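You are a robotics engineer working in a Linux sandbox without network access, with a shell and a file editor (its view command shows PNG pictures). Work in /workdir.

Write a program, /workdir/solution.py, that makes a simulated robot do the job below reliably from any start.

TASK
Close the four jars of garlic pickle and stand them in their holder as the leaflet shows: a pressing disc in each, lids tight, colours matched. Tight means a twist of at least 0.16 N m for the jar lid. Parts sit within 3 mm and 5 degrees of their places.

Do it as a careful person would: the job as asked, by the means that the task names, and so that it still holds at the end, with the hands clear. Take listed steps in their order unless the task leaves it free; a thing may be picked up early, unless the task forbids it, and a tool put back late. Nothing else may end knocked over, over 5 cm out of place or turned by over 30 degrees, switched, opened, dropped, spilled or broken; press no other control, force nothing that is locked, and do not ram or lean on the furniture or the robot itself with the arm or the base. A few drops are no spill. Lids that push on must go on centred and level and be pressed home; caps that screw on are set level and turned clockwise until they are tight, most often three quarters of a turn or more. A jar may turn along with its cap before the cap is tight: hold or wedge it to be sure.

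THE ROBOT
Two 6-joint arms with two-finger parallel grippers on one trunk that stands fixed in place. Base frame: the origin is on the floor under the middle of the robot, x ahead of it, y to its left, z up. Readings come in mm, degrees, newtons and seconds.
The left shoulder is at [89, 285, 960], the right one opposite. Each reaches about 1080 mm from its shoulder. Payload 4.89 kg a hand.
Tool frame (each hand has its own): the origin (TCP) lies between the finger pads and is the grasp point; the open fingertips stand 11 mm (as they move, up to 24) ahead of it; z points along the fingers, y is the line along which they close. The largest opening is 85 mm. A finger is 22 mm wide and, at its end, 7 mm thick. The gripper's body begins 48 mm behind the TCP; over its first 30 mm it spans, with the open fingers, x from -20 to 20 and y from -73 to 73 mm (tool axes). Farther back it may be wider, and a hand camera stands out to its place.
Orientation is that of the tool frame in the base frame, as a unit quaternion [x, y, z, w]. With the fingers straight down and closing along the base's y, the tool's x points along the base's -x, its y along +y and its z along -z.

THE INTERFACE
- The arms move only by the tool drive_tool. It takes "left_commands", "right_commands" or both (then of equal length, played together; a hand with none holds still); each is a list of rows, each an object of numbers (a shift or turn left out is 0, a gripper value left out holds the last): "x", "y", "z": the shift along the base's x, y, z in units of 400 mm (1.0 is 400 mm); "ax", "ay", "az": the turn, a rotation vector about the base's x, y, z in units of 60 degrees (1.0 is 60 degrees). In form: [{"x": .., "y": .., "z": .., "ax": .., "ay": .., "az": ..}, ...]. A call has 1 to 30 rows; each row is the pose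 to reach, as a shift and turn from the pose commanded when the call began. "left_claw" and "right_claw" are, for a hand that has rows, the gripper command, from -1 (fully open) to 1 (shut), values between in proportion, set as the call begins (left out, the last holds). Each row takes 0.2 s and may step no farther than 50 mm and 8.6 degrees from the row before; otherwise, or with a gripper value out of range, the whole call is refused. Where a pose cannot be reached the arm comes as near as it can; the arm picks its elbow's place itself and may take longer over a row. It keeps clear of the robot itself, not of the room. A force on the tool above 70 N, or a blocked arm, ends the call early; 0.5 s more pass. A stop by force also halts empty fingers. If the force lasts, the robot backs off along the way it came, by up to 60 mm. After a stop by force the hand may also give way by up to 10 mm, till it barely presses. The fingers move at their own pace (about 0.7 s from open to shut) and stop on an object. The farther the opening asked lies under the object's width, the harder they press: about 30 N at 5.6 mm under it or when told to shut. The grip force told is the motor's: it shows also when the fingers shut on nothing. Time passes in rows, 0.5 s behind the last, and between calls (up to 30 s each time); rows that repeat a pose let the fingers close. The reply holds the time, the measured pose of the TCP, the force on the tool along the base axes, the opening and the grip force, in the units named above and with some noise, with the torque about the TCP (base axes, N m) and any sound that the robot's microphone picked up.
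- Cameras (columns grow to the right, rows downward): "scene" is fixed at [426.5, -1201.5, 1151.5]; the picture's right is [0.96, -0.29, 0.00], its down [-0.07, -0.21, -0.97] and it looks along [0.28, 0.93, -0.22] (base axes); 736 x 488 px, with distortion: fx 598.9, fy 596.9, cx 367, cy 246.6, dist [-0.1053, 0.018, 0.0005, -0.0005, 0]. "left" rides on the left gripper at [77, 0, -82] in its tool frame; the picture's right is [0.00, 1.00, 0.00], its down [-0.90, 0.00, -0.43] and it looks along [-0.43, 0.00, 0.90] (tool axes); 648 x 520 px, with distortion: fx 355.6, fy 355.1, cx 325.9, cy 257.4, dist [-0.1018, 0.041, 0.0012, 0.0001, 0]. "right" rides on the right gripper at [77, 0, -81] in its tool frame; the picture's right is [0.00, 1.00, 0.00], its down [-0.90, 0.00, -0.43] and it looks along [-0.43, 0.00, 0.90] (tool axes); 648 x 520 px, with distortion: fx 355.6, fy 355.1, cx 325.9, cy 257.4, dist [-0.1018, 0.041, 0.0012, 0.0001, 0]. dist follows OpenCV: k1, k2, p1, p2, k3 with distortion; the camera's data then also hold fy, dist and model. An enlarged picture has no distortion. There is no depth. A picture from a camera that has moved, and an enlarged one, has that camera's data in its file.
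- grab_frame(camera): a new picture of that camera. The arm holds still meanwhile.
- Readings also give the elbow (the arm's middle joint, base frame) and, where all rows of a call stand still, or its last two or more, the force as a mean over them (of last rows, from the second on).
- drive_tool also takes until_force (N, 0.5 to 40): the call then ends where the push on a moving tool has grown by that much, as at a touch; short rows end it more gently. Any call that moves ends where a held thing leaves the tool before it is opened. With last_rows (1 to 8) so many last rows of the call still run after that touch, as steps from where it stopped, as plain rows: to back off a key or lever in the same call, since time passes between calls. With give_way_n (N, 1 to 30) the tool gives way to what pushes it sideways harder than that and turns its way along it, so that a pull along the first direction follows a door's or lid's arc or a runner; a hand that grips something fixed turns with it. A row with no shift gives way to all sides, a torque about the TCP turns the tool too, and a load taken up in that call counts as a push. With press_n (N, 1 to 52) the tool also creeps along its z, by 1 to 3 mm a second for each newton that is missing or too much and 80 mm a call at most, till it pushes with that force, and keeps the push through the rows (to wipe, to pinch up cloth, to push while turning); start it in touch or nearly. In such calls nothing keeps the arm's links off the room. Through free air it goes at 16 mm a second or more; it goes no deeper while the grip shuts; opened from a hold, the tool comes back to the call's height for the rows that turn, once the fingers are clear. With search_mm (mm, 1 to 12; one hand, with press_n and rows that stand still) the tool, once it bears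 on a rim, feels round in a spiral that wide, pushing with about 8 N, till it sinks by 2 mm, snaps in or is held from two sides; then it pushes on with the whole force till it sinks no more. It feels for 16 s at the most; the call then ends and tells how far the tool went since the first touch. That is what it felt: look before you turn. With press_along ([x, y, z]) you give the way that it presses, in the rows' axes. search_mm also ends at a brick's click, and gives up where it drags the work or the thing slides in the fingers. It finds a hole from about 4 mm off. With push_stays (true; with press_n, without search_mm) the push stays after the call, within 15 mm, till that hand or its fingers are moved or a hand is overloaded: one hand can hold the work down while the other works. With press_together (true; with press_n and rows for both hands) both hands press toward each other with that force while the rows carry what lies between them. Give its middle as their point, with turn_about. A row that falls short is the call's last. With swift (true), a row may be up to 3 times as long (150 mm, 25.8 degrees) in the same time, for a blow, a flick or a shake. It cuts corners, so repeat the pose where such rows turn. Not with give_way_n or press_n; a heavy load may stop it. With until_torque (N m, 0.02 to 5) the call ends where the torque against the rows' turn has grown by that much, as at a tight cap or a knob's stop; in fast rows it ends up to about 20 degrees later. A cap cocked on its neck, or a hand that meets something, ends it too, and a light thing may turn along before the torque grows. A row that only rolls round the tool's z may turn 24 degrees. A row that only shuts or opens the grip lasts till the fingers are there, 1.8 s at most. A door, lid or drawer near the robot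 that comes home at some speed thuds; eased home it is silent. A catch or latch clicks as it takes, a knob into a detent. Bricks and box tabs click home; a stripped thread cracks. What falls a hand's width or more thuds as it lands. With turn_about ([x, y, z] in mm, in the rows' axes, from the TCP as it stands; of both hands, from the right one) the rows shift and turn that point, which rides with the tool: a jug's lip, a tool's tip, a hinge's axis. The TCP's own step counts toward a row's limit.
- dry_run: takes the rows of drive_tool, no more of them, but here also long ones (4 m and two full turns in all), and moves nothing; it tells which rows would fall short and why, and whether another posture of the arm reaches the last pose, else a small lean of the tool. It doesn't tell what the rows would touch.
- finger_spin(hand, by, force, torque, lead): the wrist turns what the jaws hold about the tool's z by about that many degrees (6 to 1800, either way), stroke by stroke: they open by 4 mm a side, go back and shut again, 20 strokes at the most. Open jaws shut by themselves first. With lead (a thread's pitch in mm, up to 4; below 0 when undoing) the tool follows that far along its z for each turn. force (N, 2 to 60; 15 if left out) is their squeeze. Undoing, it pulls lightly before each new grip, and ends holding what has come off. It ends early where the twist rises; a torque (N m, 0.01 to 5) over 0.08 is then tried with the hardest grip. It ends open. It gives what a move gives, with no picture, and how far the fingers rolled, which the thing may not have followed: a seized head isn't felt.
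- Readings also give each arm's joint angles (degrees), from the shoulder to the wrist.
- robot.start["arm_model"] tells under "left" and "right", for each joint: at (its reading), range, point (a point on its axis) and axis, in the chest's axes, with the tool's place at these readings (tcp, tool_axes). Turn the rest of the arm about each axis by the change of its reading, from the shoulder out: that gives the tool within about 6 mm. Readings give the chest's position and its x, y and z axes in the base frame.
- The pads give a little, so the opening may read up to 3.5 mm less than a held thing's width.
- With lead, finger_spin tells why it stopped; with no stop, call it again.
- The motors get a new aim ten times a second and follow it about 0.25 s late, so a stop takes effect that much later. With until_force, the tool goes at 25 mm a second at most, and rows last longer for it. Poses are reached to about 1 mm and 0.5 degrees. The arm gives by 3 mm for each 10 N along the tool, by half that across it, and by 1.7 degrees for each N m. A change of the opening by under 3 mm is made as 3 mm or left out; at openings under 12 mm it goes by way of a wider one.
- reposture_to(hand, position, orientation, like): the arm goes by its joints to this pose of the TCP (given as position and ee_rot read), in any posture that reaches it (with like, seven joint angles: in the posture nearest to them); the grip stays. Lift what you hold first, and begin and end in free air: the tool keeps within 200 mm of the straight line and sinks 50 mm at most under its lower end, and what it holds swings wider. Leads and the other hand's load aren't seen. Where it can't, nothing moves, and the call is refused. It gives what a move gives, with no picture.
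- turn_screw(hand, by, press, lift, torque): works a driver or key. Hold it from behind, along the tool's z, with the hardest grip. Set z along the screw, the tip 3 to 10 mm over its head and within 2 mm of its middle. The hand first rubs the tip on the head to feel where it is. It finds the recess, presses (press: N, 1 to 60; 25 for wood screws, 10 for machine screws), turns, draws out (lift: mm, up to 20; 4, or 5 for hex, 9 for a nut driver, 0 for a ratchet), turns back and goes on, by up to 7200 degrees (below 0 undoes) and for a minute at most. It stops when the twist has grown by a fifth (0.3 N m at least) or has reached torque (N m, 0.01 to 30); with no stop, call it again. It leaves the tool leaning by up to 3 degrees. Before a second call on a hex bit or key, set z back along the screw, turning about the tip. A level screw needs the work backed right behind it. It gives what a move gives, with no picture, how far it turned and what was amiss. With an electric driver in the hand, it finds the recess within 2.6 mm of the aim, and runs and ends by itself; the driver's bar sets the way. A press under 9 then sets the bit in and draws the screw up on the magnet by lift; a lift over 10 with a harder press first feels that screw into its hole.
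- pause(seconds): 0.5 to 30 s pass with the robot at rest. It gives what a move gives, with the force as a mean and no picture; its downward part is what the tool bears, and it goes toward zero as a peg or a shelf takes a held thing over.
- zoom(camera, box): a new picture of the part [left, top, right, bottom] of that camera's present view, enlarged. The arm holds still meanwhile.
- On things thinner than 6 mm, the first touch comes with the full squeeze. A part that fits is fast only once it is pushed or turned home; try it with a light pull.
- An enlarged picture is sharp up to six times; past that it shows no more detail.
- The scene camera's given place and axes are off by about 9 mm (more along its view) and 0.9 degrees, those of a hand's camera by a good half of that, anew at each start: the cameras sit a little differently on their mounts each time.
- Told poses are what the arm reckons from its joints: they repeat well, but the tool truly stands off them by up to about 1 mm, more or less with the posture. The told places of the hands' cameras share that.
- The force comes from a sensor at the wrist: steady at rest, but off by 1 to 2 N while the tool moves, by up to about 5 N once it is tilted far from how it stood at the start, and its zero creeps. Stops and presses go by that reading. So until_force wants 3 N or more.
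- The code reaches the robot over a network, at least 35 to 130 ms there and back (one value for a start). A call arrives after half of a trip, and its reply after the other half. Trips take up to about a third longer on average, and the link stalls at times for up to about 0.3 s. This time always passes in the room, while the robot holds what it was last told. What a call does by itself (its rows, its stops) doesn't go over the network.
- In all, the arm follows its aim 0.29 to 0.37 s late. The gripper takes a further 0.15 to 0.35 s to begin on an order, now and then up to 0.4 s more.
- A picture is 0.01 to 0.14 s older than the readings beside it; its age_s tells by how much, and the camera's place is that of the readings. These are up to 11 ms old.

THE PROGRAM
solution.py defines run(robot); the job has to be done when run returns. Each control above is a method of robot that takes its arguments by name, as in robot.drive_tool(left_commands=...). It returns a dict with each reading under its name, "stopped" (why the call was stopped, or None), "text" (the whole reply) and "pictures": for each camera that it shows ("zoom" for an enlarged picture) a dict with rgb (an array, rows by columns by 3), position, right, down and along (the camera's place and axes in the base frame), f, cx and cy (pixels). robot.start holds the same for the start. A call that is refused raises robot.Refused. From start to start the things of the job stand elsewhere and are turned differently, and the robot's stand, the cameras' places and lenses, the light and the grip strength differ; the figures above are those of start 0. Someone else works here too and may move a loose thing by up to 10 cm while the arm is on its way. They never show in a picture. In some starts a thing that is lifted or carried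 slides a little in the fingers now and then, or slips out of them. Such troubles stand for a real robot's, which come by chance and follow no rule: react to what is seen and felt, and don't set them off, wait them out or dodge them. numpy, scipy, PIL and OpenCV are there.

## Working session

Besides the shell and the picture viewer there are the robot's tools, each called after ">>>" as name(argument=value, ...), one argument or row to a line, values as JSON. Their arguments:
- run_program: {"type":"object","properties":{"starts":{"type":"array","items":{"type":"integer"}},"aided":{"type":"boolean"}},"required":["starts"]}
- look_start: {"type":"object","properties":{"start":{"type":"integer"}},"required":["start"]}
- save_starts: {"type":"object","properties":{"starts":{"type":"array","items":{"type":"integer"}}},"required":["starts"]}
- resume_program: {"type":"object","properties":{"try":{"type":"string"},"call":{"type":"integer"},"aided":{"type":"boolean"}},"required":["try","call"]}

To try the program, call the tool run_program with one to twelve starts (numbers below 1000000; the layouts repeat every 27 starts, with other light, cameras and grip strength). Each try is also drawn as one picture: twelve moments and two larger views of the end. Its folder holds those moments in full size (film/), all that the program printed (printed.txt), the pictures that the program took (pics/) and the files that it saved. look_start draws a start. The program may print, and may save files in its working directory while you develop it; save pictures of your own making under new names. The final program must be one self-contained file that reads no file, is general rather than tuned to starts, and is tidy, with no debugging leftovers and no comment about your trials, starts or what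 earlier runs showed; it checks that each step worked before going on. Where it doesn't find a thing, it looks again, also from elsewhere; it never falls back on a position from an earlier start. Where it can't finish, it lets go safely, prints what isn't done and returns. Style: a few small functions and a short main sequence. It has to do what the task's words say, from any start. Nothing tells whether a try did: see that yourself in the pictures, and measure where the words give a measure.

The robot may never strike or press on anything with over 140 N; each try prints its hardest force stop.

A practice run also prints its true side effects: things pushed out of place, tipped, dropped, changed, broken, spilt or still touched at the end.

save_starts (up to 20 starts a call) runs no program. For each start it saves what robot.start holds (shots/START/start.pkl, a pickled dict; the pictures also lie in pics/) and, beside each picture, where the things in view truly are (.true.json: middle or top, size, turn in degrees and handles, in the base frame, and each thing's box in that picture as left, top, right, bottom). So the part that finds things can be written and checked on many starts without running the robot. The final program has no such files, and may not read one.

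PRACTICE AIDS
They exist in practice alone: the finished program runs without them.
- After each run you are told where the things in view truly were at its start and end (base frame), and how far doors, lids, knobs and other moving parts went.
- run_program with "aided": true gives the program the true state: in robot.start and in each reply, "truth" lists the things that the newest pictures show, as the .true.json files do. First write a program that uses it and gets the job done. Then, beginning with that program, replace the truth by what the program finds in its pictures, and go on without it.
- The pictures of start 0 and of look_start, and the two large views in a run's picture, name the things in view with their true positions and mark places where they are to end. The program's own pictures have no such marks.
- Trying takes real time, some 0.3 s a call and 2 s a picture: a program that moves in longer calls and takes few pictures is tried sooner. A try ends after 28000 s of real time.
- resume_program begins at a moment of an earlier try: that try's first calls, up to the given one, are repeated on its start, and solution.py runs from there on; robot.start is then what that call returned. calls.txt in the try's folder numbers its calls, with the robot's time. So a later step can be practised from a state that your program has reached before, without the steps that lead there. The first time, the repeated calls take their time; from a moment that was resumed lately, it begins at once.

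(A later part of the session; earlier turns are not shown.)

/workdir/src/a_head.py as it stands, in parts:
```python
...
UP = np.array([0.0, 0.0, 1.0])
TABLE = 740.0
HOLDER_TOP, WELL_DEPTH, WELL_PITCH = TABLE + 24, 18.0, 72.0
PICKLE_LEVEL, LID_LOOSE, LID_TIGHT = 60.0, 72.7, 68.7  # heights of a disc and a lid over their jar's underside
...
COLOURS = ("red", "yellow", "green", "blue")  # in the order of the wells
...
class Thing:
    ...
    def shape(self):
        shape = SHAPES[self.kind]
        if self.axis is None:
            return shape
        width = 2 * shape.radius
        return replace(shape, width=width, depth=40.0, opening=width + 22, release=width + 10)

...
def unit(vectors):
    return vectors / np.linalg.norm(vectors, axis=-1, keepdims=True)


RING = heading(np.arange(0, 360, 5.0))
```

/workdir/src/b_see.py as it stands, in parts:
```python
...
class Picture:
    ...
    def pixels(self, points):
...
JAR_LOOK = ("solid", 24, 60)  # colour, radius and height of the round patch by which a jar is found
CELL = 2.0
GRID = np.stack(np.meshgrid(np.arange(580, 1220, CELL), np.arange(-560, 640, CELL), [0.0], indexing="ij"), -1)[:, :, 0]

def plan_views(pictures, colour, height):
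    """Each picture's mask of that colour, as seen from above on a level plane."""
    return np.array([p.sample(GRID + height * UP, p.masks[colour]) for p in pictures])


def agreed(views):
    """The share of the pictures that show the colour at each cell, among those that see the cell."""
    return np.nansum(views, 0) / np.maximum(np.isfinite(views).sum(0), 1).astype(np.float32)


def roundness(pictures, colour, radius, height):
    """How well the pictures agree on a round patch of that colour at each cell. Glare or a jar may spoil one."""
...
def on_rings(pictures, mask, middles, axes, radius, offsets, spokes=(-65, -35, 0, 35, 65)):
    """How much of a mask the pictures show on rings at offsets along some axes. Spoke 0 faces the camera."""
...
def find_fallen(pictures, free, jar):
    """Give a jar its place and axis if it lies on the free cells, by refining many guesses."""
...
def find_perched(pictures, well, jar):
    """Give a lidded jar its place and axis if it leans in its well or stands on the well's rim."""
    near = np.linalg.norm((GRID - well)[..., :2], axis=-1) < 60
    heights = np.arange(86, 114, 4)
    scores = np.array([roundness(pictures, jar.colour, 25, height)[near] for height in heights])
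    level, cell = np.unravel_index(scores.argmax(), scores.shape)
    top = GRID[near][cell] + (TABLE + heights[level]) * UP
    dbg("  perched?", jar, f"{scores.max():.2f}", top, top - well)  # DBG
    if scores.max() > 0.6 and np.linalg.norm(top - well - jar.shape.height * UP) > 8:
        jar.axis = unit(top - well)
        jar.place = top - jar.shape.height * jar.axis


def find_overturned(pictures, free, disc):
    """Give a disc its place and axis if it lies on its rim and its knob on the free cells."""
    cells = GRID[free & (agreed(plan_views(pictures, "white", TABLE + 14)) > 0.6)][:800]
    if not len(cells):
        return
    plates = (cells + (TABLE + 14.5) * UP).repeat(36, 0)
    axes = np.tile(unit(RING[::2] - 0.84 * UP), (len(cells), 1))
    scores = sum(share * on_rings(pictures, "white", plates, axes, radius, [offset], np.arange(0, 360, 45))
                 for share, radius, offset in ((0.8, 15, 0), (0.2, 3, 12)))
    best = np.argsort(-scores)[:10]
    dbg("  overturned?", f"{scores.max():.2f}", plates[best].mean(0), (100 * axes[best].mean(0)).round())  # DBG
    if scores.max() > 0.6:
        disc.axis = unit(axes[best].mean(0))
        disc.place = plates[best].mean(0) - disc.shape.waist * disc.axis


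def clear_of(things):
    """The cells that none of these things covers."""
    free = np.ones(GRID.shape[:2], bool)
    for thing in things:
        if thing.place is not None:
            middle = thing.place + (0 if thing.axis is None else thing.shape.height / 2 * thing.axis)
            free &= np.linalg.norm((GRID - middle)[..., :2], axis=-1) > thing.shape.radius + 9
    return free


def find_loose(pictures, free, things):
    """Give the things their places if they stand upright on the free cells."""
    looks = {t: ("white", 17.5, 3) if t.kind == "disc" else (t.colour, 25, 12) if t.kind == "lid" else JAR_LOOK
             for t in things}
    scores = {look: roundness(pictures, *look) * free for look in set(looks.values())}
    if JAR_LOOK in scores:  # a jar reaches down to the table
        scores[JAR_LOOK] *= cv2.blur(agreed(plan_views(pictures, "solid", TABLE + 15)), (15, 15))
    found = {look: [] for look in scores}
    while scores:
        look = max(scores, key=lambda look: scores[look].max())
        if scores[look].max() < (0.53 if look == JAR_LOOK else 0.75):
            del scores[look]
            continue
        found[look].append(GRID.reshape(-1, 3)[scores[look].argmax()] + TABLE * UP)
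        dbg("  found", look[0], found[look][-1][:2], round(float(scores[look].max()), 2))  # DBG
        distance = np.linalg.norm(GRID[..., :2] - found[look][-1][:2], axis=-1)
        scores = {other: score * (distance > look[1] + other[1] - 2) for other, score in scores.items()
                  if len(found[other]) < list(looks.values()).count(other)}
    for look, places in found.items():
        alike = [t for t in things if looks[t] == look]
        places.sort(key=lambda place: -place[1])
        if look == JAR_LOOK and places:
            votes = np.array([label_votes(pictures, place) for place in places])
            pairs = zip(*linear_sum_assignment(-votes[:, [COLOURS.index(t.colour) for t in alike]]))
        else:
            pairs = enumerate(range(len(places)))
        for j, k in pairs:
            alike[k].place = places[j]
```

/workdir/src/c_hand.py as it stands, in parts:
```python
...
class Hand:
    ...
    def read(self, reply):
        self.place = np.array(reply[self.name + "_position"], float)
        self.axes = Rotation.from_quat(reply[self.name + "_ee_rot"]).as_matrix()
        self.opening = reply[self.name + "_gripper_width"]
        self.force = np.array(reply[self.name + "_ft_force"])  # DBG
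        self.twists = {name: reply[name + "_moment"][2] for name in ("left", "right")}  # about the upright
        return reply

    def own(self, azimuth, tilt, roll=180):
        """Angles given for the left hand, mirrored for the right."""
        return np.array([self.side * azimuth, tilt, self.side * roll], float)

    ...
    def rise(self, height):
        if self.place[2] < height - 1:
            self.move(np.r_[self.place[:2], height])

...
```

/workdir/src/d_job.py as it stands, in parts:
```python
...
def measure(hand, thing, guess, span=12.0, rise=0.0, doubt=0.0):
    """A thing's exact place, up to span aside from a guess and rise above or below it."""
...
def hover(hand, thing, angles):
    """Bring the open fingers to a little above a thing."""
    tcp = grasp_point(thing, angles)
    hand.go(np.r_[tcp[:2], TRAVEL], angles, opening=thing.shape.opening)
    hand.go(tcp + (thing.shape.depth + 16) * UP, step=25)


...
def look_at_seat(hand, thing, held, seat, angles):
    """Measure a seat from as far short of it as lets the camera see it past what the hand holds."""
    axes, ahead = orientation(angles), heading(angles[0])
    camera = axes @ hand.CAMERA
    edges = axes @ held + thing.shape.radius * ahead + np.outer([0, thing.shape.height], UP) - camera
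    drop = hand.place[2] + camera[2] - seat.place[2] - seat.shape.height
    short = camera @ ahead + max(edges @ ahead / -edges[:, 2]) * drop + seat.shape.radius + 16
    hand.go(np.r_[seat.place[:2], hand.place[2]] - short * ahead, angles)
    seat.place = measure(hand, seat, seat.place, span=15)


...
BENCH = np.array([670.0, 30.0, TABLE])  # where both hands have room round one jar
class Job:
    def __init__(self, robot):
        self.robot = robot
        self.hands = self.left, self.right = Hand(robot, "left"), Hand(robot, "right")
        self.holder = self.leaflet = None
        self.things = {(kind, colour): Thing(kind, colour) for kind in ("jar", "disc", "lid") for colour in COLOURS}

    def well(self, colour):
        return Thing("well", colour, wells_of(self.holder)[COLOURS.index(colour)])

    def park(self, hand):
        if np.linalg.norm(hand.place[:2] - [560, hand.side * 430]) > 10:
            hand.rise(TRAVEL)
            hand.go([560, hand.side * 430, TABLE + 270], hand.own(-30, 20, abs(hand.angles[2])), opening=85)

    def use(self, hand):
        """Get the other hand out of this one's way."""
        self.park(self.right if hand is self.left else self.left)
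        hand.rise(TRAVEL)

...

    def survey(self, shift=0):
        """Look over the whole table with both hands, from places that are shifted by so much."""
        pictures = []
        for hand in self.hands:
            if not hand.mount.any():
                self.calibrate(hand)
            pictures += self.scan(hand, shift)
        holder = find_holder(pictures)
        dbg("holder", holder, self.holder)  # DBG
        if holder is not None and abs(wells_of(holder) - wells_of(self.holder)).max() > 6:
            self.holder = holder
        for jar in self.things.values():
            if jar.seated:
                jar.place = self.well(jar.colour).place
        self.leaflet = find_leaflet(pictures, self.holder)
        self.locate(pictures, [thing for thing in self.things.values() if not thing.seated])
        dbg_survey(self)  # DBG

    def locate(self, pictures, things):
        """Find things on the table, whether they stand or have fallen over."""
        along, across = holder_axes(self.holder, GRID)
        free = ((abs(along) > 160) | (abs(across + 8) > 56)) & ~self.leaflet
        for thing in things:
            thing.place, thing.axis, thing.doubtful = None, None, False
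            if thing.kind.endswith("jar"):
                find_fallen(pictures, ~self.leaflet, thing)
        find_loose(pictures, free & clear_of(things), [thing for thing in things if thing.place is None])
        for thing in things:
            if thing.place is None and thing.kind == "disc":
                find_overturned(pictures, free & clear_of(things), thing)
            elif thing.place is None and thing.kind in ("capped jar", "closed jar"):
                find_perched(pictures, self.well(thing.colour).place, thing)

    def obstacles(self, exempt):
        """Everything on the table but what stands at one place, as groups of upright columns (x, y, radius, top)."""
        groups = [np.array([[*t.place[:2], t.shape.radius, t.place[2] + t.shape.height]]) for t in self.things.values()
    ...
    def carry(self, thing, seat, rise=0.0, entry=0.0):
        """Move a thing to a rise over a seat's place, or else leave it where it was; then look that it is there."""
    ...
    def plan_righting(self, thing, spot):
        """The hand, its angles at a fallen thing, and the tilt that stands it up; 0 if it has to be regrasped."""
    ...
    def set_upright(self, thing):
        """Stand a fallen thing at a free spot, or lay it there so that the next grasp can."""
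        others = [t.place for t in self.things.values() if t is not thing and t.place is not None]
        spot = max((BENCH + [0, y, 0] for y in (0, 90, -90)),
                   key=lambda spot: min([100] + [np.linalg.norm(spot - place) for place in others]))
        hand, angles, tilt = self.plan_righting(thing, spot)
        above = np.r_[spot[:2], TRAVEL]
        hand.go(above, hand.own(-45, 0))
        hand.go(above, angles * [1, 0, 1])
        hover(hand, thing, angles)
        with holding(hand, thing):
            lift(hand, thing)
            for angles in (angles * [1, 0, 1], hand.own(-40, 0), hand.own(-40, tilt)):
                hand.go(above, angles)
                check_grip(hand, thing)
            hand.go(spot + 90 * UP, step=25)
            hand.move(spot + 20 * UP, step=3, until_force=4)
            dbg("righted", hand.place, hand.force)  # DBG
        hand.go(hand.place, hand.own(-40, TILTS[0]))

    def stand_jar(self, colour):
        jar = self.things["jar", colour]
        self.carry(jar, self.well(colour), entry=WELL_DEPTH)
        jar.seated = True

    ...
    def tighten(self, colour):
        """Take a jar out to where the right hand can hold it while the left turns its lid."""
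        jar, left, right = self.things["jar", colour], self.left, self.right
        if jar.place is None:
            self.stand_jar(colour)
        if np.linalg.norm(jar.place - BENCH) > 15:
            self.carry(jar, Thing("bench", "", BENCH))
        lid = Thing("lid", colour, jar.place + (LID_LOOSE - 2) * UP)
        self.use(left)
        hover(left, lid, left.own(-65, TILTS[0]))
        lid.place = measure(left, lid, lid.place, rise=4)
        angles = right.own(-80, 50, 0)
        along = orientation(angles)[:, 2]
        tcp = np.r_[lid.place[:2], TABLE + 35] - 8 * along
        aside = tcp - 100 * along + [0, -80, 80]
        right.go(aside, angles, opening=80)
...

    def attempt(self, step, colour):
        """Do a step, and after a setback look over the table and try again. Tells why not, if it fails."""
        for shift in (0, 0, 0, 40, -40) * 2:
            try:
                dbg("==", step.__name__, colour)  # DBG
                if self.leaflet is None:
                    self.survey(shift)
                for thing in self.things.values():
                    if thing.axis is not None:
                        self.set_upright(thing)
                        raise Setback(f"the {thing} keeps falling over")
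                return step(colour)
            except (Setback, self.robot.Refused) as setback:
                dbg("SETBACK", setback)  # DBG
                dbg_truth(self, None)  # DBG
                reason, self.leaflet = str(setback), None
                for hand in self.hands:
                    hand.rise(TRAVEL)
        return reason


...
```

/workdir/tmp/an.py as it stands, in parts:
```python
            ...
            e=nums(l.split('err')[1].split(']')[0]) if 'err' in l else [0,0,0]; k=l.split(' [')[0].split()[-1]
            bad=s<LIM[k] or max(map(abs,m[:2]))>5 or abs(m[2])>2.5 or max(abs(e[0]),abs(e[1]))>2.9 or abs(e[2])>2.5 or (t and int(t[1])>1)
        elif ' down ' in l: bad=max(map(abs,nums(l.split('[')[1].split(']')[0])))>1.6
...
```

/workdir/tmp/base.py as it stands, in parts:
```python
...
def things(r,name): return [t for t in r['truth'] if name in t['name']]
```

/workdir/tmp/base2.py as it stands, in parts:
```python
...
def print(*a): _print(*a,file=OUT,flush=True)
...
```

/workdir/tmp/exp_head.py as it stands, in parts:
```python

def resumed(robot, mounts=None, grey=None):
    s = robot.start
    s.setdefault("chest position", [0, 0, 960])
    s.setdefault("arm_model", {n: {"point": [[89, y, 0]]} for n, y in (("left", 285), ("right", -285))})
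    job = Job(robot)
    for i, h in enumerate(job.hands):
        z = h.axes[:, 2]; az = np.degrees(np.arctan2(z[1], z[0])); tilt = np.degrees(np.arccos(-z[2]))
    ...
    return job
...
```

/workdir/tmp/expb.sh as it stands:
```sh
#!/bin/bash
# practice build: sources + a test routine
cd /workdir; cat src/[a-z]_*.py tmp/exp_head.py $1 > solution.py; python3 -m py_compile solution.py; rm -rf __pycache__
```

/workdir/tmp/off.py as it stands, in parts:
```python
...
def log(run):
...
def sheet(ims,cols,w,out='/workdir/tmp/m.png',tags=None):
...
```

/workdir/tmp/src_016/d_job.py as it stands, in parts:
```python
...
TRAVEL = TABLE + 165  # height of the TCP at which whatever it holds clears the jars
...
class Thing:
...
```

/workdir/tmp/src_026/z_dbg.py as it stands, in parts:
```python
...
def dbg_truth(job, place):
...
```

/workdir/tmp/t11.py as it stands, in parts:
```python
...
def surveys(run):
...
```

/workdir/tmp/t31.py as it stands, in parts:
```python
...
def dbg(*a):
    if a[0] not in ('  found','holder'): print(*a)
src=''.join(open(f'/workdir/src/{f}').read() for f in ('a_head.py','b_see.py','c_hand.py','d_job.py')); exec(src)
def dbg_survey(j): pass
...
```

View /workdir/tmp/m.png

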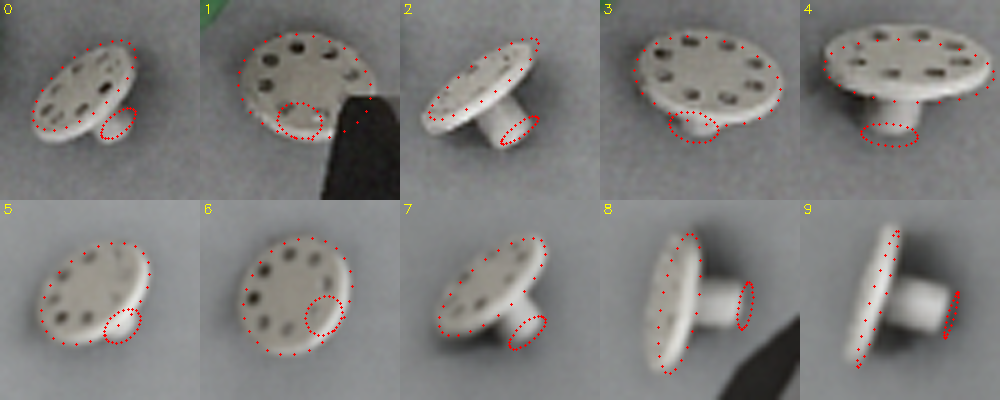

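```bash
cd /workdir; cat > tmp/ed.py <<'E'
def sub(p,*pairs):
    p='/workdir/src/'+p; s=open(p).read()
    for a,b in pairs:
        assert s.count(a)==1,(p,a); s=s.replace(a,b)
    open(p,'w').write(s)
def between(p,a,b,new):
    p='/workdir/src/'+p; s=open(p).read(); i=s.index(a); j=s.index(b,i); open(p,'w').write(s[:i]+new+s[j:])
E
python3 - <<'E'
exec(open('/workdir/tmp/ed.py').read())
between('b_see.py','    cells = GRID[free & (agreed(plan_views(pictures, "white", TABLE + 14))','        disc.axis = unit(','''    white = cv2.dilate(agreed(plan_views(pictures, "white", TABLE + 20)), np.ones((15, 15)))
    cells = GRID.reshape(-1, 3)[np.argsort(-roundness(pictures, "edges", 21, 12) * white * free, None)[:300]]
    plates = (cells + (TABLE + 14.5) * UP).repeat(36, 0)
    axes = np.tile(unit(RING[::2] - 0.84 * UP), (len(cells), 1))
    rings = ((1, "edges", 17.5, 0), (-1, "edges", 26, 0), (1, "light", 16, 0), (-1, "light", 21, 0),  # the rim
             (0.3, "edges", 6, 15), (-0.3, "edges", 6, -18))  # the knob
    scores = sum(weight * on_rings(pictures, mask, plates, axes, radius, [offset], np.arange(0, 360, 22.5))
                 for weight, mask, radius, offset in rings)
    best = np.argsort(-scores)[:10]
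    dbg("  overturned?", f"{scores.max():.2f}", plates[best].mean(0), (100 * axes[best].mean(0)).round())  # DBG
    if scores.max() > 0.38:
''')
sub('b_see.py',("jar.shape.height * UP) > 8:","jar.shape.height * UP) > 12:"))
E
sed -i "s/^for run,kind,loose,discs in .*/for run,kind,loose,discs in (/; s/^     ('026_start25'[^)]*),//" tmp/t31.py; python3 tmp/t31.py; for x in "026_start108 179,183" "026_start113 197,201" "026_start25 411,415"; do set -- $x; echo $1; sed -n "$2p" runs/$1/calls.txt | tr '\n' ' '; grep mount runs/$1/out.txt; done
```

```text
### 026_start108 [('disc', array([ 883., -241.,  750.]), 130, 39.0)]
  overturned? 0.50 [ 886.8 -235.6  754.5] [-49. -58. -64.]
  overturned? 0.31 [1010.4  -74.2  754.5] [-37. -49. -64.]
righting red disc 48.1 right [ 230.  -35. -180.] 55.28885556631667
t 7
### 026_start108 [('disc', array([ 883., -241.,  750.]), 130, 39.0)]
  overturned? 0.47 [ 887.4 -236.2  754.5] [-49. -58. -64.]
  overturned? 0.36 [997.8 149.6 754.5] [-48.  59. -64.]
righting red disc 48.1 right [ 230.  -35. -180.] 55.28885556631667
t 8
### 026_start108 [('disc', array([ 883., -241.,  750.]), 130, 39.0)]
  overturned? 0.48 [ 887.  -235.2  754.5] [-49. -58. -64.]
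  overturned? 0.30 [997.  134.4 754.5] [-33.  24. -64.]
righting red disc 48.1 right [ 230.  -40. -180.] 50.28885556631667
t 7
### 026_start113 [('disc', array([786., 405., 750.]), 130, -20.0)]
  overturned? 0.58 [790.  408.  754.5] [-61. -44. -64.]
righting red disc 56.2 left [-140.  -35.  180.] 55.46147123905746
t 6
### 026_start113 [('disc', array([786., 405., 750.]), 130, -20.0)]
  overturned? 0.56 [790.4 407.2 754.5] [-60. -46. -64.]
righting red disc 54.2 left [-140.  -35.  180.] 55.41787167740887
t 6
### 026_start113 [('disc', array([786., 405., 750.]), 130, -20.0)]
  overturned? 0.57 [789.8 407.4 754.5] [-61. -44. -64.]
righting red disc 56.2 left [-140.  -35.  180.] 55.46147123905746
t 6
026_start108
179 289.4 s drive_tool 180 290.8 s drive_tool 181 292.2 s drive_tool 182 292.3 s grab_frame 183 295.1 s drive_tool 21 mount left [ 0.5 -1.1 -2.5 -0.2  0.1 -0.5] [905.9  45.  -93.8]
58 mount right [-0.4 -1.8  2.   0.3  0.2 -1. ] [905.7  45.8 -93.7]
026_start113
197 302.0 s drive_tool 198 303.3 s drive_tool 199 304.6 s drive_tool 200 304.8 s grab_frame 201 307.5 s drive_tool 22 mount left [-0.6 -6.2 -0.2  0.1  0.2 -0.1] [845.7  57.1 -98.8]
58 mount right [ 3.9  5.6  3.3 -0.4  0.2 -0.3] [845.2  56.4 -98.7]
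026_start25
411 627.5 s drive_tool 412 629.2 s drive_tool 413 631.3 s drive_tool 414 631.3 s grab_frame 415 634.0 s drive_tool 21 mount left [ 0.8 -4.   6.   0.3  0.2  0.2] [870.1  56.  -82.2]
55 mount right [ 2.8  0.3 -0.6 -0.2  0.  -0.7] [871.5  54.8 -81.7]
```

```bash
cd /workdir; python3 - <<'E'
exec(open('/workdir/tmp/ed.py').read())
sub('b_see.py',("scores.max() > 0.38","scores.max() > 0.4"))
sub('d_job.py',("""        free = ((abs(along) > 160) | (abs(across + 8) > 56)) & ~self.leaflet
""","""        table = cv2.dilate(np.uint8(self.leaflet), np.ones((15, 15))) == 0
        free = table & ((abs(along) > 160) | (abs(across + 8) > 56))
"""),("find_fallen(pictures, ~self.leaflet, thing)","find_fallen(pictures, table, thing)"))
E
cat > tmp/e_fall.py <<'E'

CASES = {292: ([[0.5,-1.1,-2.5,-0.2,0.1,-0.5],[-0.4,-1.8,2,0.3,0.2,-1]], [905.7,45.8,-93.7], ["packed jar"]*2+["jar"]*2, [1]*4, [("add_disc","green"),("add_disc","blue")]),
 304: ([[-0.6,-6.2,-0.2,0.1,0.2,-0.1],[3.9,5.6,3.3,-0.4,0.2,-0.3]], [845.2,56.4,-98.7], ["packed jar"]+["jar"]*3, [1]*4, [("add_disc","yellow"),("add_disc","green"),("add_disc","blue")]),
 631: ([[0.8,-4,6,0.3,0.2,0.2],[2.8,0.3,-0.6,-0.2,0,-0.7]], [871.5,54.8,-81.7], ["closed jar"]+["capped jar"]*3, [1,0,1,1], [("tighten","yellow"),("stand_jar","yellow")])}
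def _run(robot):
    mounts, holder, kinds, seated, steps = CASES[min(CASES, key=lambda c: abs(c - robot.start["clock"]))]
    job = resumed(robot, mounts); job.holder = np.array(holder)
    for c, k, s in zip(COLOURS, kinds, seated):
        t = job.things["jar", c]; t.kind = k; t.seated = bool(s)
        if k != "jar": del job.things["disc", c]
        if k not in ("jar", "packed jar"): del job.things["lid", c]
    for step, colour in steps:
        dbg("result", job.attempt(getattr(job, step), colour))
    dbg_truth(job, None)
E
tmp/expb.sh tmp/e_fall.py
```

```text
(no output)
```

>>> resume_program(
  try="026_start108",
  call=181,
  aided=true,
)

```text
start 108: the program ran to its end; ended at 525 s after 148 calls; force stops 0; side effects: none; picture: runs/027_start108/film.png
truly, at the start (base frame, mm): wooden jar holder middle [899.0, 45.0, 752.0], turned -94.0 degrees; pickle jar middle [789.0, -88.0, 779.0], turned -95.0 degrees; pressing disc middle [811.0, -347.0, 749.0], turned -118.0 degrees; pickle jar middle [739.0, 257.0, 779.0], turned -74.0 degrees; pressing disc middle [972.0, 351.0, 749.0], turned -110.0 degrees; pickle jar middle [776.0, 137.0, 779.0], turned -104.0 degrees; pressing disc middle [862.0, -267.0, 749.0], turned -116.0 degrees; pickle jar middle [792.0, -264.0, 779.0], turned -93.0 degrees; pressing disc middle [1000.0, 417.0, 749.0], turned -121.0 degrees; jar lid middle [870.0, 257.0, 747.0], turned -84.0 degrees; jar lid middle [996.0, -278.0, 747.0], turned -76.0 degrees; jar lid middle [888.0, -181.0, 747.0], turned -98.0 degrees; jar lid middle [867.0, 335.0, 747.0], turned -103.0 degrees
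truly, at the end (base frame, mm): wooden jar holder middle [899.0, 45.0, 752.0], turned -94.0 degrees; pickle jar middle [915.0, 152.0, 785.0], turned -95.0 degrees; pressing disc middle [899.0, -62.0, 815.0], turned -118.0 degrees; pickle jar middle [910.0, 80.0, 785.0], turned -98.0 degrees; pressing disc middle [911.0, 80.0, 815.0], turned -110.0 degrees; pickle jar middle [905.0, 9.0, 785.0], turned -129.0 degrees; pressing disc middle [906.0, 9.0, 815.0], turned 53.0 degrees; pickle jar middle [899.0, -62.0, 785.0], turned -94.0 degrees; pressing disc middle [915.0, 152.0, 815.0], turned -122.0 degrees; jar lid middle [870.0, 257.0, 747.0], turned -84.0 degrees; jar lid middle [996.0, -278.0, 747.0], turned -76.0 degrees; jar lid middle [888.0, -181.0, 747.0], turned -98.0 degrees; jar lid middle [867.0, 335.0, 747.0], turned -103.0 degrees; leaflet middle [1094.0, 85.0, 873.0], turned -86.0 degrees
```

>>> resume_program(
  try="026_start113",
  call=199,
  aided=true,
)

```text
start 113: the program ran to its end; ended at 512 s after 134 calls; force stops 0; side effects: none; picture: runs/028_start113/film.png
truly, at the start (base frame, mm): wooden jar holder middle [838.0, 58.0, 752.0], turned -99.0 degrees; pickle jar middle [773.0, -177.0, 779.0], turned -143.0 degrees; pressing disc middle [791.0, -335.0, 749.0], turned -120.0 degrees; pickle jar middle [773.0, 291.0, 779.0], turned -70.0 degrees; pressing disc middle [774.0, 397.0, 749.0], turned -108.0 degrees; pickle jar middle [869.0, 299.0, 779.0], turned -104.0 degrees; pressing disc middle [931.0, -342.0, 749.0], turned -86.0 degrees; pickle jar middle [869.0, -252.0, 779.0], turned -86.0 degrees; pressing disc middle [901.0, 415.0, 749.0], turned -91.0 degrees; jar lid middle [953.0, 255.0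, 747.0], turned -90.0 degrees; jar lid middle [866.0, -155.0, 747.0], turned -53.0 degrees; jar lid middle [971.0, -174.0, 747.0], turned -75.0 degrees; jar lid middle [992.0, 375.0, 747.0], turned -72.0 degrees
truly, at the end (base frame, mm): wooden jar holder middle [837.0, 58.0, 752.0], turned -99.0 degrees; pickle jar middle [862.0, 163.0, 785.0], turned -143.0 degrees; pressing disc middle [840.0, 21.0, 815.0], turned -121.0 degrees; pickle jar middle [850.0, 93.0, 785.0], turned -102.0 degrees; pressing disc middle [850.0, 92.0, 815.0], turned -13.0 degrees; pickle jar middle [840.0, 20.0, 785.0], turned -128.0 degrees; pressing disc middle [829.0, -51.0, 815.0], turned -86.0 degrees; pickle jar middle [829.0, -51.0, 785.0], turned -86.0 degrees; pressing disc middle [861.0, 162.0, 815.0], turned -92.0 degrees; jar lid middle [953.0, 255.0, 747.0], turned -90.0 degrees; jar lid middle [866.0, -155.0, 747.0], turned -53.0 degrees; jar lid middle [971.0, -174.0, 747.0], turned -75.0 degrees; jar lid middle [992.0, 375.0, 747.0], turned -72.0 degrees; leaflet middle [1126.0, 25.0, 873.0], turned -88.0 degrees
```

>>> resume_program(
  try="026_start25",
  call=413,
  aided=true,
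)

```text
start 25: the program ran to its end; ended at 893 s after 159 calls; force stops 0; side effects: none; picture: runs/029_start25/film.png
truly, at the start (base frame, mm): wooden jar holder middle [863.0, 54.0, 752.0], turned -82.0 degrees; pickle jar middle [802.0, -154.0, 779.0], turned -142.0 degrees; pressing disc middle [768.0, -338.0, 749.0], turned -77.0 degrees; pickle jar middle [782.0, 252.0, 779.0], turned -89.0 degrees; pressing disc middle [768.0, 380.0, 749.0], turned -121.0 degrees; pickle jar middle [863.0, 282.0, 779.0], turned -101.0 degrees; pressing disc middle [880.0, -296.0, 749.0], turned -57.0 degrees; pickle jar middle [765.0, -266.0, 779.0], turned -70.0 degrees; pressing disc middle [836.0, 366.0, 749.0], turned -91.0 degrees; jar lid middle [946.0, 250.0, 747.0], turned -92.0 degrees; jar lid middle [1015.0, -263.0, 747.0], turned -88.0 degrees; jar lid middle [884.0, -209.0, 747.0], turned -82.0 degrees; jar lid middle [975.0, 335.0, 747.0], turned -98.0 degrees
truly, at the end (base frame, mm): wooden jar holder middle [862.0, 55.0, 752.0], turned -82.0 degrees; pickle jar middle [855.0, 163.0, 785.0], turned -144.0 degrees; pressing disc middle [884.0, -53.0, 815.0], turned -79.0 degrees; pickle jar middle [865.0, 92.0, 785.0], turned -46.0 degrees; pickle jar middle [874.0, 21.0, 785.0], turned -117.0 degrees; pressing disc middle [874.0, 22.0, 815.0], turned -55.0 degrees; pickle jar middle [884.0, -52.0, 785.0], turned -55.0 degrees; pressing disc middle [864.0, 93.0, 815.0], turned -44.0 degrees; jar lid middle [855.0, 163.0, 822.0], turned -93.0 degrees; jar lid middle [865.0, 92.0, 822.0], turned -30.0 degrees; jar lid middle [874.0, 21.0, 826.0], turned -82.0 degrees; jar lid middle [884.0, -52.0, 826.0], turned -98.0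 degrees; leaflet middle [1153.0, 20.0, 873.0], turned -74.0 degrees
```

```bash
cd /workdir; for r in 027_start108 028_start113 029_start25; do echo "## $r"; grep -E "==|SETBACK|right(ing|ed)|overturned|perched|result| ! " runs/$r/out.txt | cut -c1-170; done
```

```text
## 027_start108
0 == add_disc green
323   overturned? 0.48 [ 887.  -236.   754.5] [-49. -58. -64.]
323 righting blue disc 48.1 right [ 230.  -35. -180.] 55.28885556631667
377 righted [669.4  29.8 762.5] [-1.5  1.5 -0.6]
384 SETBACK the blue disc keeps falling over
384 == add_disc green
425 SETBACK the green disc is not where it should be
427 == add_disc green
492 result None
492 == add_disc blue
525 result None
## 028_start113
0 == add_disc yellow
332   overturned? 0.57 [789.8 407.6 754.5] [-62. -43. -64.]
332 righting blue disc 58.2 left [-150.  -35.  180.] 55.503820468734034
380 righted [669.4  29.9 762.9] [-0.1  0.6 -0.9]
387 SETBACK the blue disc keeps falling over
387 == add_disc yellow
448 result None
448 == add_disc green
484 result None
484 == add_disc blue
511 result None
## 029_start25
0 == tighten yellow
658   perched? yellow capped jar 0.77 [856.  68. 842.] [-10.3 -22.4  96. ]
658 righting yellow capped jar 7.2 left [-110.    5.  180.] 19.369728778503912
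700 righted [669.8  29.5 797.7] [-0.9  1.2 -2.1]
705 SETBACK the yellow capped jar keeps falling over
705 == tighten yellow
864 result None
864 == stand_jar yellow
893 result None
```

```bash
cd /workdir; grep -B1 -A1 "SETBACK the green" runs/027_start108/out.txt | cut -c1-330; cat > tmp/e_lid.py <<'E'

def _run(robot):
    job = resumed(robot, [[0.5,-1.1,-2.5,-0.2,0.1,-0.5],[-0.4,-1.8,2,0.3,0.2,-1]]); job.holder = np.array([905.7,45.8,-93.7])
    for c in COLOURS:
        job.things["jar", c].seated = True; del job.things["disc", c]
    job.survey()
    real = job.plan_righting
    for c in ("blue", "red"):
        lid = job.things["lid", c]; lid.axis = UP
        job.plan_righting = lambda t, s: (job.use(job.left), job.left, job.left.own(-200 if c == "blue" else -180, -45), 75)[1:]
        try: job.set_upright(lid)
        except Setback as e: dbg("SETBACK", e)
        lid.place = BENCH; lid.axis = None
        dbg_truth(job, None)
    job.survey()
    job.use(job.left); lid = job.things["lid", "blue"]
    if lid.place is None: lid.place = BENCH
    hover(job.left, lid, job.left.own(-45, 25))
    try: measure(job.left, lid, lid.place, span=20)
    except Setback as e: dbg("SETBACK", e)
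E
tmp/expb.sh tmp/e_lid.py
```

```text
425 look#24 c77 green disc [685.8  26.8 740. ] moved [  3.8 -11.2   0. ] s 0.32 err [ -8.2 -87.2   0. ] tilt 0 yaw 53
425 SETBACK the green disc is not where it should be
425 truth [('holder', 899, 45, 752, -94, 0), ('jar', 915, 152, 785, -95, 0), ('disc', 811, -347, 749, -118, 0), ('jar', 910, 80, 785, -98, 0), ('disc', 911, 80, 815, -110, 0), ('jar', 905, 9, 785, -129, 0), ('disc', 694, 114, 749, 53, 0), ('jar', 899, -62, 785, -93, 0), ('disc', 915, 152, 815, -122, 0), ('lid', 870, 257, 747, -8
```

>>> resume_program(
  try="026_start108",
  call=181,
  aided=true,
)

```text
start 108: the program ran to its end; ended at 450 s after 90 calls; force stops 0; side effects: none; picture: runs/030_start108/film.png
truly, at the start (base frame, mm): wooden jar holder middle [899.0, 45.0, 752.0], turned -94.0 degrees; pickle jar middle [789.0, -88.0, 779.0], turned -95.0 degrees; pressing disc middle [811.0, -347.0, 749.0], turned -118.0 degrees; pickle jar middle [739.0, 257.0, 779.0], turned -74.0 degrees; pressing disc middle [972.0, 351.0, 749.0], turned -110.0 degrees; pickle jar middle [776.0, 137.0, 779.0], turned -104.0 degrees; pressing disc middle [862.0, -267.0, 749.0], turned -116.0 degrees; pickle jar middle [792.0, -264.0, 779.0], turned -93.0 degrees; pressing disc middle [1000.0, 417.0, 749.0], turned -121.0 degrees; jar lid middle [870.0, 257.0, 747.0], turned -84.0 degrees; jar lid middle [996.0, -278.0, 747.0], turned -76.0 degrees; jar lid middle [888.0, -181.0, 747.0], turned -98.0 degrees; jar lid middle [867.0, 335.0, 747.0], turned -103.0 degrees
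truly, at the end (base frame, mm): wooden jar holder middle [899.0, 45.0, 752.0], turned -94.0 degrees; pickle jar middle [915.0, 152.0, 785.0], turned -95.0 degrees; pressing disc middle [811.0, -347.0, 749.0], turned -118.0 degrees; pickle jar middle [910.0, 80.0, 785.0], turned -98.0 degrees; pressing disc middle [911.0, 80.0, 815.0], turned -110.0 degrees; pickle jar middle [905.0, 9.0, 785.0], turned -129.0 degrees; pressing disc middle [883.0, -241.0, 750.0], turned 39.0 degrees; pickle jar middle [899.0, -62.0, 785.0], turned -93.0 degrees; pressing disc middle [915.0, 152.0, 815.0], turned -122.0 degrees; jar lid middle [881.0, 334.0, 747.0], turned -84.0 degrees; jar lid middle [996.0, -278.0, 747.0], turned -76.0 degrees; jar lid middle [888.0, -181.0, 747.0], turned -98.0 degrees; jar lid middle [671.0, 29.0, 747.0], turned 42.0 degrees; leaflet middle [1094.0, 85.0, 873.0], turned -86.0 degrees
```

```bash
cd /workdir; grep -vE "^[0-9]+ (holder|survey)" runs/030_start108/out.txt | sed -E "s/\('(holder|jar|disc|leaflet)'[^)]*\),? ?//g" | cut -c1-230; cat > tmp/t42.py <<'E'
exec(open('/workdir/tmp/t11.py').read().split("if __name__")[0])
P,T=surveys('030_start108')[-1]; ims=[]
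for c in (np.array([671,29,750.]),np.array([881,334,750.])):
    n=0
    for p in sorted(P,key=lambda p:np.linalg.norm(p.place-c)):
        u=p.pixels(c).astype(int); r=int(355*40/np.linalg.norm(p.place-c))
        if r<u[0]<648-r and r<u[1]<400-r and n<4:
            ims.append(cv2.resize(np.clip(p.rgb[u[1]-r:u[1]+r,u[0]-r:u[0]+r]*130,0,255).astype(np.uint8),(220,220),interpolation=cv2.INTER_CUBIC)); n+=1
    while len(ims)%4: ims.append(ims[0]*0)
    if c[1]<100: ims.append(cv2.resize(log('030_start108')[-1]['cam']['rgb'],(220,220)))
    else: ims.insert(len(ims),ims[0]*0)
    if c[1]<100: first=ims; ims=[]
sheet(first+ims,5,220)
E
python3 tmp/t42.py
```

```text
323   found green [ 888. -178.] 0.92
323   found yellow [ 994. -276.] 0.92
323   found blue [866. 338.] 0.92
323   found red [868. 258.] 0.89
374 righted [670.1  30.  769.5] [-2.5  0.6 -2.1]
382 truth [('lid', 870, 257, 747, -84, 0), ('lid', 996, -278, 747, -76, 0), ('lid', 888, -181, 747, -98, 0), ('lid', 671, 29, 747, 42, 180), ]
405 SETBACK the red lid is not between the fingers
405 truth [('lid', 881, 334, 747, -84, 0), ('lid', 996, -278, 747, -76, 0), ('lid', 888, -181, 747, -98, 0), ('lid', 671, 29, 747, 42, 180), ]
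439   found blue [670.  30.] 0.95
439   found green [ 888. -178.] 0.93
439   found yellow [ 994. -276.] 0.92
439   found red [880. 336.] 0.89
450 look#24 c90 blue lid [668.5  29.9 740. ] moved [-1.5 -0.1  0. ] s 1.12 err [-2.5  0.9  0. ] tilt 180 yaw 42
450 end; calls 90 real 132
```

View /workdir/tmp/m.png

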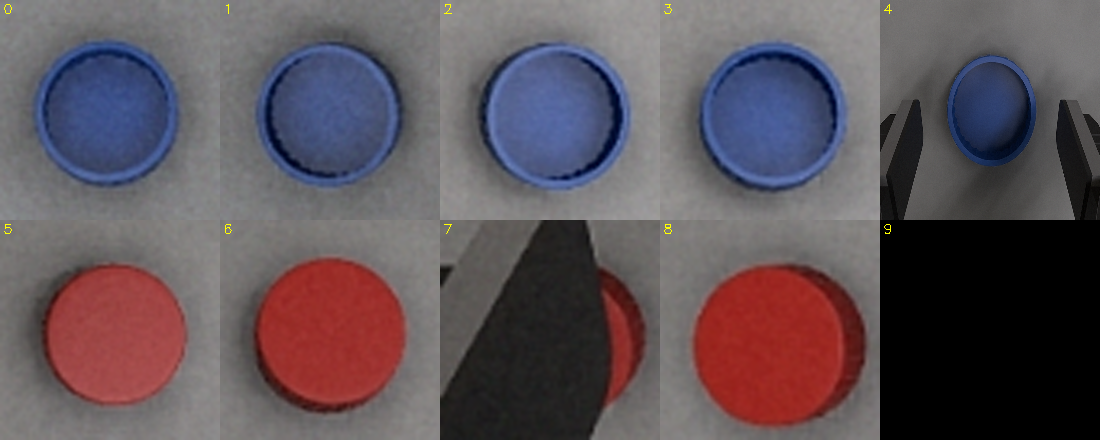

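```bash
cd /workdir; cat > tmp/t43.py <<'E'
exec(open('/workdir/tmp/t11.py').read().split("if __name__")[0])
import os
SP=np.arange(0,360,22.5); R=[]
for run in ['030_start108']+[os.path.basename(d) for d in sorted(glob.glob('/workdir/runs/02[36]_*'))]:
    P,T=surveys(run)[-1 if run>'030' else 0]
    for t in T:
        if t['name'].endswith('lid') and t['centre'][2]<750:
            v=[]
            for off in ((0,0),(2,0),(-2,0),(0,2),(0,-2)):
                c=np.array([[t['centre'][0]+off[0],t['centre'][1]+off[1],753.5]])
                v.append([on_rings(P,'edges',c,UP[None],r,[0],SP)[0]-on_rings(P,'edges',c,UP[None],6,[0],SP)[0] for r in (15,17,19)])
            R.append((t['tilt'],*np.max(v,0),*np.min(v,0)))
R=np.array(R); print(R[R[:,0]>90]); print(len(R),R[R[:,0]<90].max(0))
E
python3 tmp/t43.py
```

```text
[[180.     0.13   0.18   0.24   0.13   0.15   0.22]]
100 [0.   0.04 0.07 0.17 0.01 0.02 0.07]
```

```bash
cd /workdir; python3 - <<'E'
exec(open('/workdir/tmp/ed.py').read())
sub('b_see.py',("def clear_of(",'''def shows_inside(pictures, lid):
    """Whether a lid lies upside down, which shows by the edges of its inner wall."""
    top = lid.place + lid.shape.height * UP
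    wall, floor = (on_rings(pictures, "edges", top, UP[None], radius, [0], ALL_ROUND)[0] for radius in (16, 6))
    dbg("  inside?", lid, f"{wall - floor:.2f}")  # DBG
    return wall - floor > 0.1


def clear_of('''),("[offset], np.arange(0, 360, 22.5))","[offset], ALL_ROUND)"),
("CELL = 2.0\n","ALL_ROUND = np.arange(0, 360, 22.5)\nCELL = 2.0\n"))
sub('d_job.py',("""                find_perched(pictures, self.well(thing.colour).place, thing)
""","""                find_perched(pictures, self.well(thing.colour).place, thing)
            elif thing.place is not None and thing.kind == "lid" and shows_inside(pictures, thing):
                thing.place, thing.axis = thing.place + thing.shape.height * UP, -UP
"""))
E
cat > tmp/e_lid.py <<'E'

def _run(robot):
    job = resumed(robot, [[0.5,-1.1,-2.5,-0.2,0.1,-0.5],[-0.4,-1.8,2,0.3,0.2,-1]]); job.holder = np.array([905.7,45.8,-93.7])
    for c in COLOURS:
        job.things["jar", c].seated = True; del job.things["disc", c]
    job.things["jar", "red"].kind = job.things["jar", "yellow"].kind = "packed jar"
    real = job.plan_righting
    for c in ("blue", "red", "yellow"):
        job.survey()
        if job.things["lid", "blue"].axis is None and c != "blue": dbg("blue upright")
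        if c != "blue":
            lid = job.things["lid", c]; lid.axis = UP; h = job.left if c == "red" else job.right
            job.plan_righting = lambda t, s: (job.use(h), h, h.own(-200, -45), 75)[1:]
            try: job.set_upright(lid)
            except Setback as e: dbg("SETBACK", e)
            job.plan_righting = real; job.leaflet = None
            dbg("result", job.attempt(job.add_lid, c))
        dbg_truth(job, None)
E
tmp/expb.sh tmp/e_lid.py
```

```text
(no output)
```

>>> resume_program(
  try="030_start108",
  call=235,
  aided=true,
)

```text
start 108: the program ran to its end; ended at 906 s after 300 calls; force stops 0; side effects: none; picture: runs/031_start108/film.png
truly, at the start (base frame, mm): wooden jar holder middle [899.0, 45.0, 752.0], turned -94.0 degrees; pickle jar middle [789.0, -88.0, 779.0], turned -95.0 degrees; pressing disc middle [811.0, -347.0, 749.0], turned -118.0 degrees; pickle jar middle [739.0, 257.0, 779.0], turned -74.0 degrees; pressing disc middle [972.0, 351.0, 749.0], turned -110.0 degrees; pickle jar middle [776.0, 137.0, 779.0], turned -104.0 degrees; pressing disc middle [862.0, -267.0, 749.0], turned -116.0 degrees; pickle jar middle [792.0, -264.0, 779.0], turned -93.0 degrees; pressing disc middle [1000.0, 417.0, 749.0], turned -121.0 degrees; jar lid middle [870.0, 257.0, 747.0], turned -84.0 degrees; jar lid middle [996.0, -278.0, 747.0], turned -76.0 degrees; jar lid middle [888.0, -181.0, 747.0], turned -98.0 degrees; jar lid middle [867.0, 335.0, 747.0], turned -103.0 degrees
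truly, at the end (base frame, mm): wooden jar holder middle [899.0, 45.0, 752.0], turned -94.0 degrees; pickle jar middle [915.0, 153.0, 785.0], turned -95.0 degrees; pressing disc middle [811.0, -347.0, 749.0], turned -118.0 degrees; pickle jar middle [910.0, 81.0, 785.0], turned -98.0 degrees; pressing disc middle [910.0, 80.0, 815.0], turned -110.0 degrees; pickle jar middle [905.0, 9.0, 785.0], turned -129.0 degrees; pressing disc middle [883.0, -241.0, 750.0], turned 39.0 degrees; pickle jar middle [899.0, -62.0, 785.0], turned -93.0 degrees; pressing disc middle [916.0, 153.0, 815.0], turned -121.0 degrees; jar lid middle [915.0, 153.0, 826.0], turned -84.0 degrees; jar lid middle [910.0, 81.0, 826.0], turned 52.0 degrees; jar lid middle [888.0, -181.0, 747.0], turned -98.0 degrees; jar lid middle [675.0, 110.0, 747.0], turned -123.0 degrees; leaflet middle [1094.0, 85.0, 873.0], turned -86.0 degrees
```

```bash
cd /workdir; grep -E "==|SETBACK|right(ing|ed)|inside|result| ! |truth|upright" runs/031_start108/out.txt | sed -E "s/\('(holder|jar|disc|leaflet)'[^)]*\),? ?//g" | grep -vE "inside\? .* -?0.0[0-4]" | cut -c1-200
```

```text
430   inside? blue lid 0.13
430 truth [('lid', 870, 257, 747, -84, 0), ('lid', 996, -278, 747, -76, 0), ('lid', 888, -181, 747, -98, 0), ('lid', 671, 29, 747, 42, 180)]
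464   inside? blue lid 0.11
494 SETBACK the red lid is not between the fingers
494 == add_lid red
528   inside? blue lid 0.14
528 righting blue lid 85.2 left [-350.  -45.  180.] 75.0
578   ! left call 106 stopped in row 14 (left hand): the held thing left the tool; the commanded pose is now the measured one {'heard': 'thud'}
582 SETBACK the left hand did not get there: stopped in row 14 (left hand): the held thing left the tool; the commanded pose is now the measured one
582 truth [('lid', 881, 334, 747, -84, 0), ('lid', 996, -278, 747, -76, 0), ('lid', 888, -181, 747, -98, 0), ('lid', 675, 110, 747, -123, 0), ]
582 == add_lid red
655 result None
655 truth [('lid', 915, 153, 826, -84, 0), ('lid', 996, -278, 747, -76, 0), ('lid', 888, -181, 747, -98, 0), ('lid', 675, 110, 747, -123, 0), ]
684 blue upright
734 righted [670.2 -60.5 769.4] [-2.6  2.7 -1.8]
741 == add_lid yellow
772   inside? yellow lid 0.19
772 righting yellow lid 85.2 left [-330.  -45.  180.] 75.0
838 righted [670.1 -60.1 769. ] [-2.1  0.7 -1.7]
846 SETBACK the yellow lid keeps falling over
846 truth [('lid', 915, 153, 826, -84, 0), ('lid', 655, -60, 747, 52, 0), ('lid', 888, -181, 747, -98, 0), ('lid', 675, 110, 747, -123, 0)]
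846 == add_lid yellow
906 result None
906 truth [('lid', 915, 153, 826, -84, 0), ('lid', 910, 81, 826, 52, 0), ('lid', 888, -181, 747, -98, 0), ('lid', 675, 110, 747, -123, 0), ]
```

```bash
cd /workdir; python3 - <<'E'
exec(open('/workdir/tmp/ed.py').read())
sub('b_see.py',("wall - floor > 0.1\n","wall - floor > 0.08\n"),
("""        else:
            pairs = enumerate(range(len(places)))
""","""        else:  # if one is missing, it is the one that was last in hand
            pairs = enumerate(range(len(alike) - len(places), len(alike)))
"""))
sub('d_job.py',("""    seat.place = measure(hand, seat, seat.place, span=15)
""","""    seat.seated = False
    seat.place, seat.seated = measure(hand, seat, seat.place, span=15), True
"""),
("""        self.holder = self.leaflet = None
        self.things = {(kind, colour): Thing(kind, colour) for kind in ("jar", "disc", "lid") for colour in COLOURS}
""","""        self.holder = self.leaflet = None
        self.things = {(kind, colour): Thing(kind, colour) for kind in ("jar", "disc", "lid") for colour in COLOURS}
        self.jars = [self.things["jar", colour] for colour in COLOURS]
        self.surveyed = False
"""),
("def survey(self, shift=0):","def survey(self, shift):"),
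("""        for jar in self.things.values():
            if jar.seated:""","""        for jar in self.jars:
            if jar.seated:"""),
("""        dbg_survey(self)  # DBG
""","""        self.surveyed = True
        dbg_survey(self)  # DBG
"""),
("""        hand, angles, tilt = self.plan_righting(thing, spot)
        above = np.r_[spot[:2], TRAVEL]
""","""        hand, angles, tilt = self.plan_righting(thing, spot)
        above, self.surveyed = np.r_[spot[:2], TRAVEL], False
"""))
between('d_job.py',"    def stand_jar(self, colour):","        if np.linalg.norm(jar.place - BENCH) > 15:",'''    def stand(self, jar):
        self.carry(jar, self.well(jar.colour), entry=WELL_DEPTH)
        jar.seated = True

    def add_disc(self, jar):
        self.carry(self.things["disc", jar.colour], jar, PICKLE_LEVEL, 19.0)
        del self.things["disc", jar.colour]
        jar.kind = "packed jar"

    def add_lid(self, jar):
        self.carry(self.things["lid", jar.colour], jar, LID_LOOSE, 7.0)
        del self.things["lid", jar.colour]
        jar.kind = "capped jar"

    def tighten(self, jar):
        """Take a jar out to where the right hand can hold it while the left turns its lid."""
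        left, right = self.hands
        if jar.place is None:
            self.stand(jar)
''')
sub('d_job.py',('Thing("lid", colour, jar.place +','Thing("lid", jar.colour, jar.place +'))
s=open('/workdir/src/d_job.py').read(); i=s.index("    def attempt(")
open('/workdir/src/d_job.py','w').write(s[:i]+'''    def to_do(self):
        """The steps that can be taken now, each with its thing: first what has gone amiss, then as in the leaflet."""
        stages = (("jar", self.add_disc), ("packed jar", self.add_lid), ("capped jar", self.tighten))
        return ([(self.set_upright, thing) for thing in self.things.values() if thing.axis is not None]
                + [(self.stand, jar) for jar in self.jars if not jar.seated and jar.kind != "capped jar"]
                + [(step, jar) for kind, step in stages for jar in self.jars if jar.kind == kind])

    def work(self):
        """Take step after step, with a new look over the table after each setback. Tells whether all is done."""
        for shift in (0, 0, 40, -40) * 6:
            try:
                if not self.surveyed:
                    self.survey(shift)
                while self.surveyed and self.to_do():
                    step, thing = self.to_do()[0]
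                    dbg("==", step.__name__, thing.colour)  # DBG
                    step(thing)
                if self.surveyed:
                    return True
            except (Setback, self.robot.Refused) as setback:
                print(f"Setback: {setback}.")
                dbg("SETBACK", setback)  # DBG
                dbg_truth(self, None)  # DBG
                self.surveyed = False
                for hand in self.hands:
                    hand.rise(TRAVEL)
        return False

    def finish(self):
        """Take the hands clear and tell how far each jar has got."""
        for hand in self.hands:
            with suppress(Setback, self.robot.Refused):
                self.park(hand)
        lacks = {"jar": "a disc and a lid", "packed jar": "a lid", "capped jar": "a tight lid"}
        for jar in self.jars:
            if jar.kind in lacks:
                print(f"Not done: the {jar.colour} jar lacks {lacks[jar.kind]}.")
            if not jar.seated:
                print(f"Not done: the {jar.colour} jar is not in its well.")


def run(robot):
    job = Job(robot)
    if job.work():
        for jar in job.jars:  # look once more that each is in its well
            jar.seated, jar.place = False, None
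        job.work()
    job.finish()
''')
E
./build.sh; sed -i 's/abs(m\[2\])>2.5/abs(m[2])>3.9/' tmp/an.py; awk 'length>120 && !/# DBG$/{print FILENAME": "FNR": "length}' src/[a-d]*.py
```

```text
1036 solution.py
src/b_see.py: 45: 122
```

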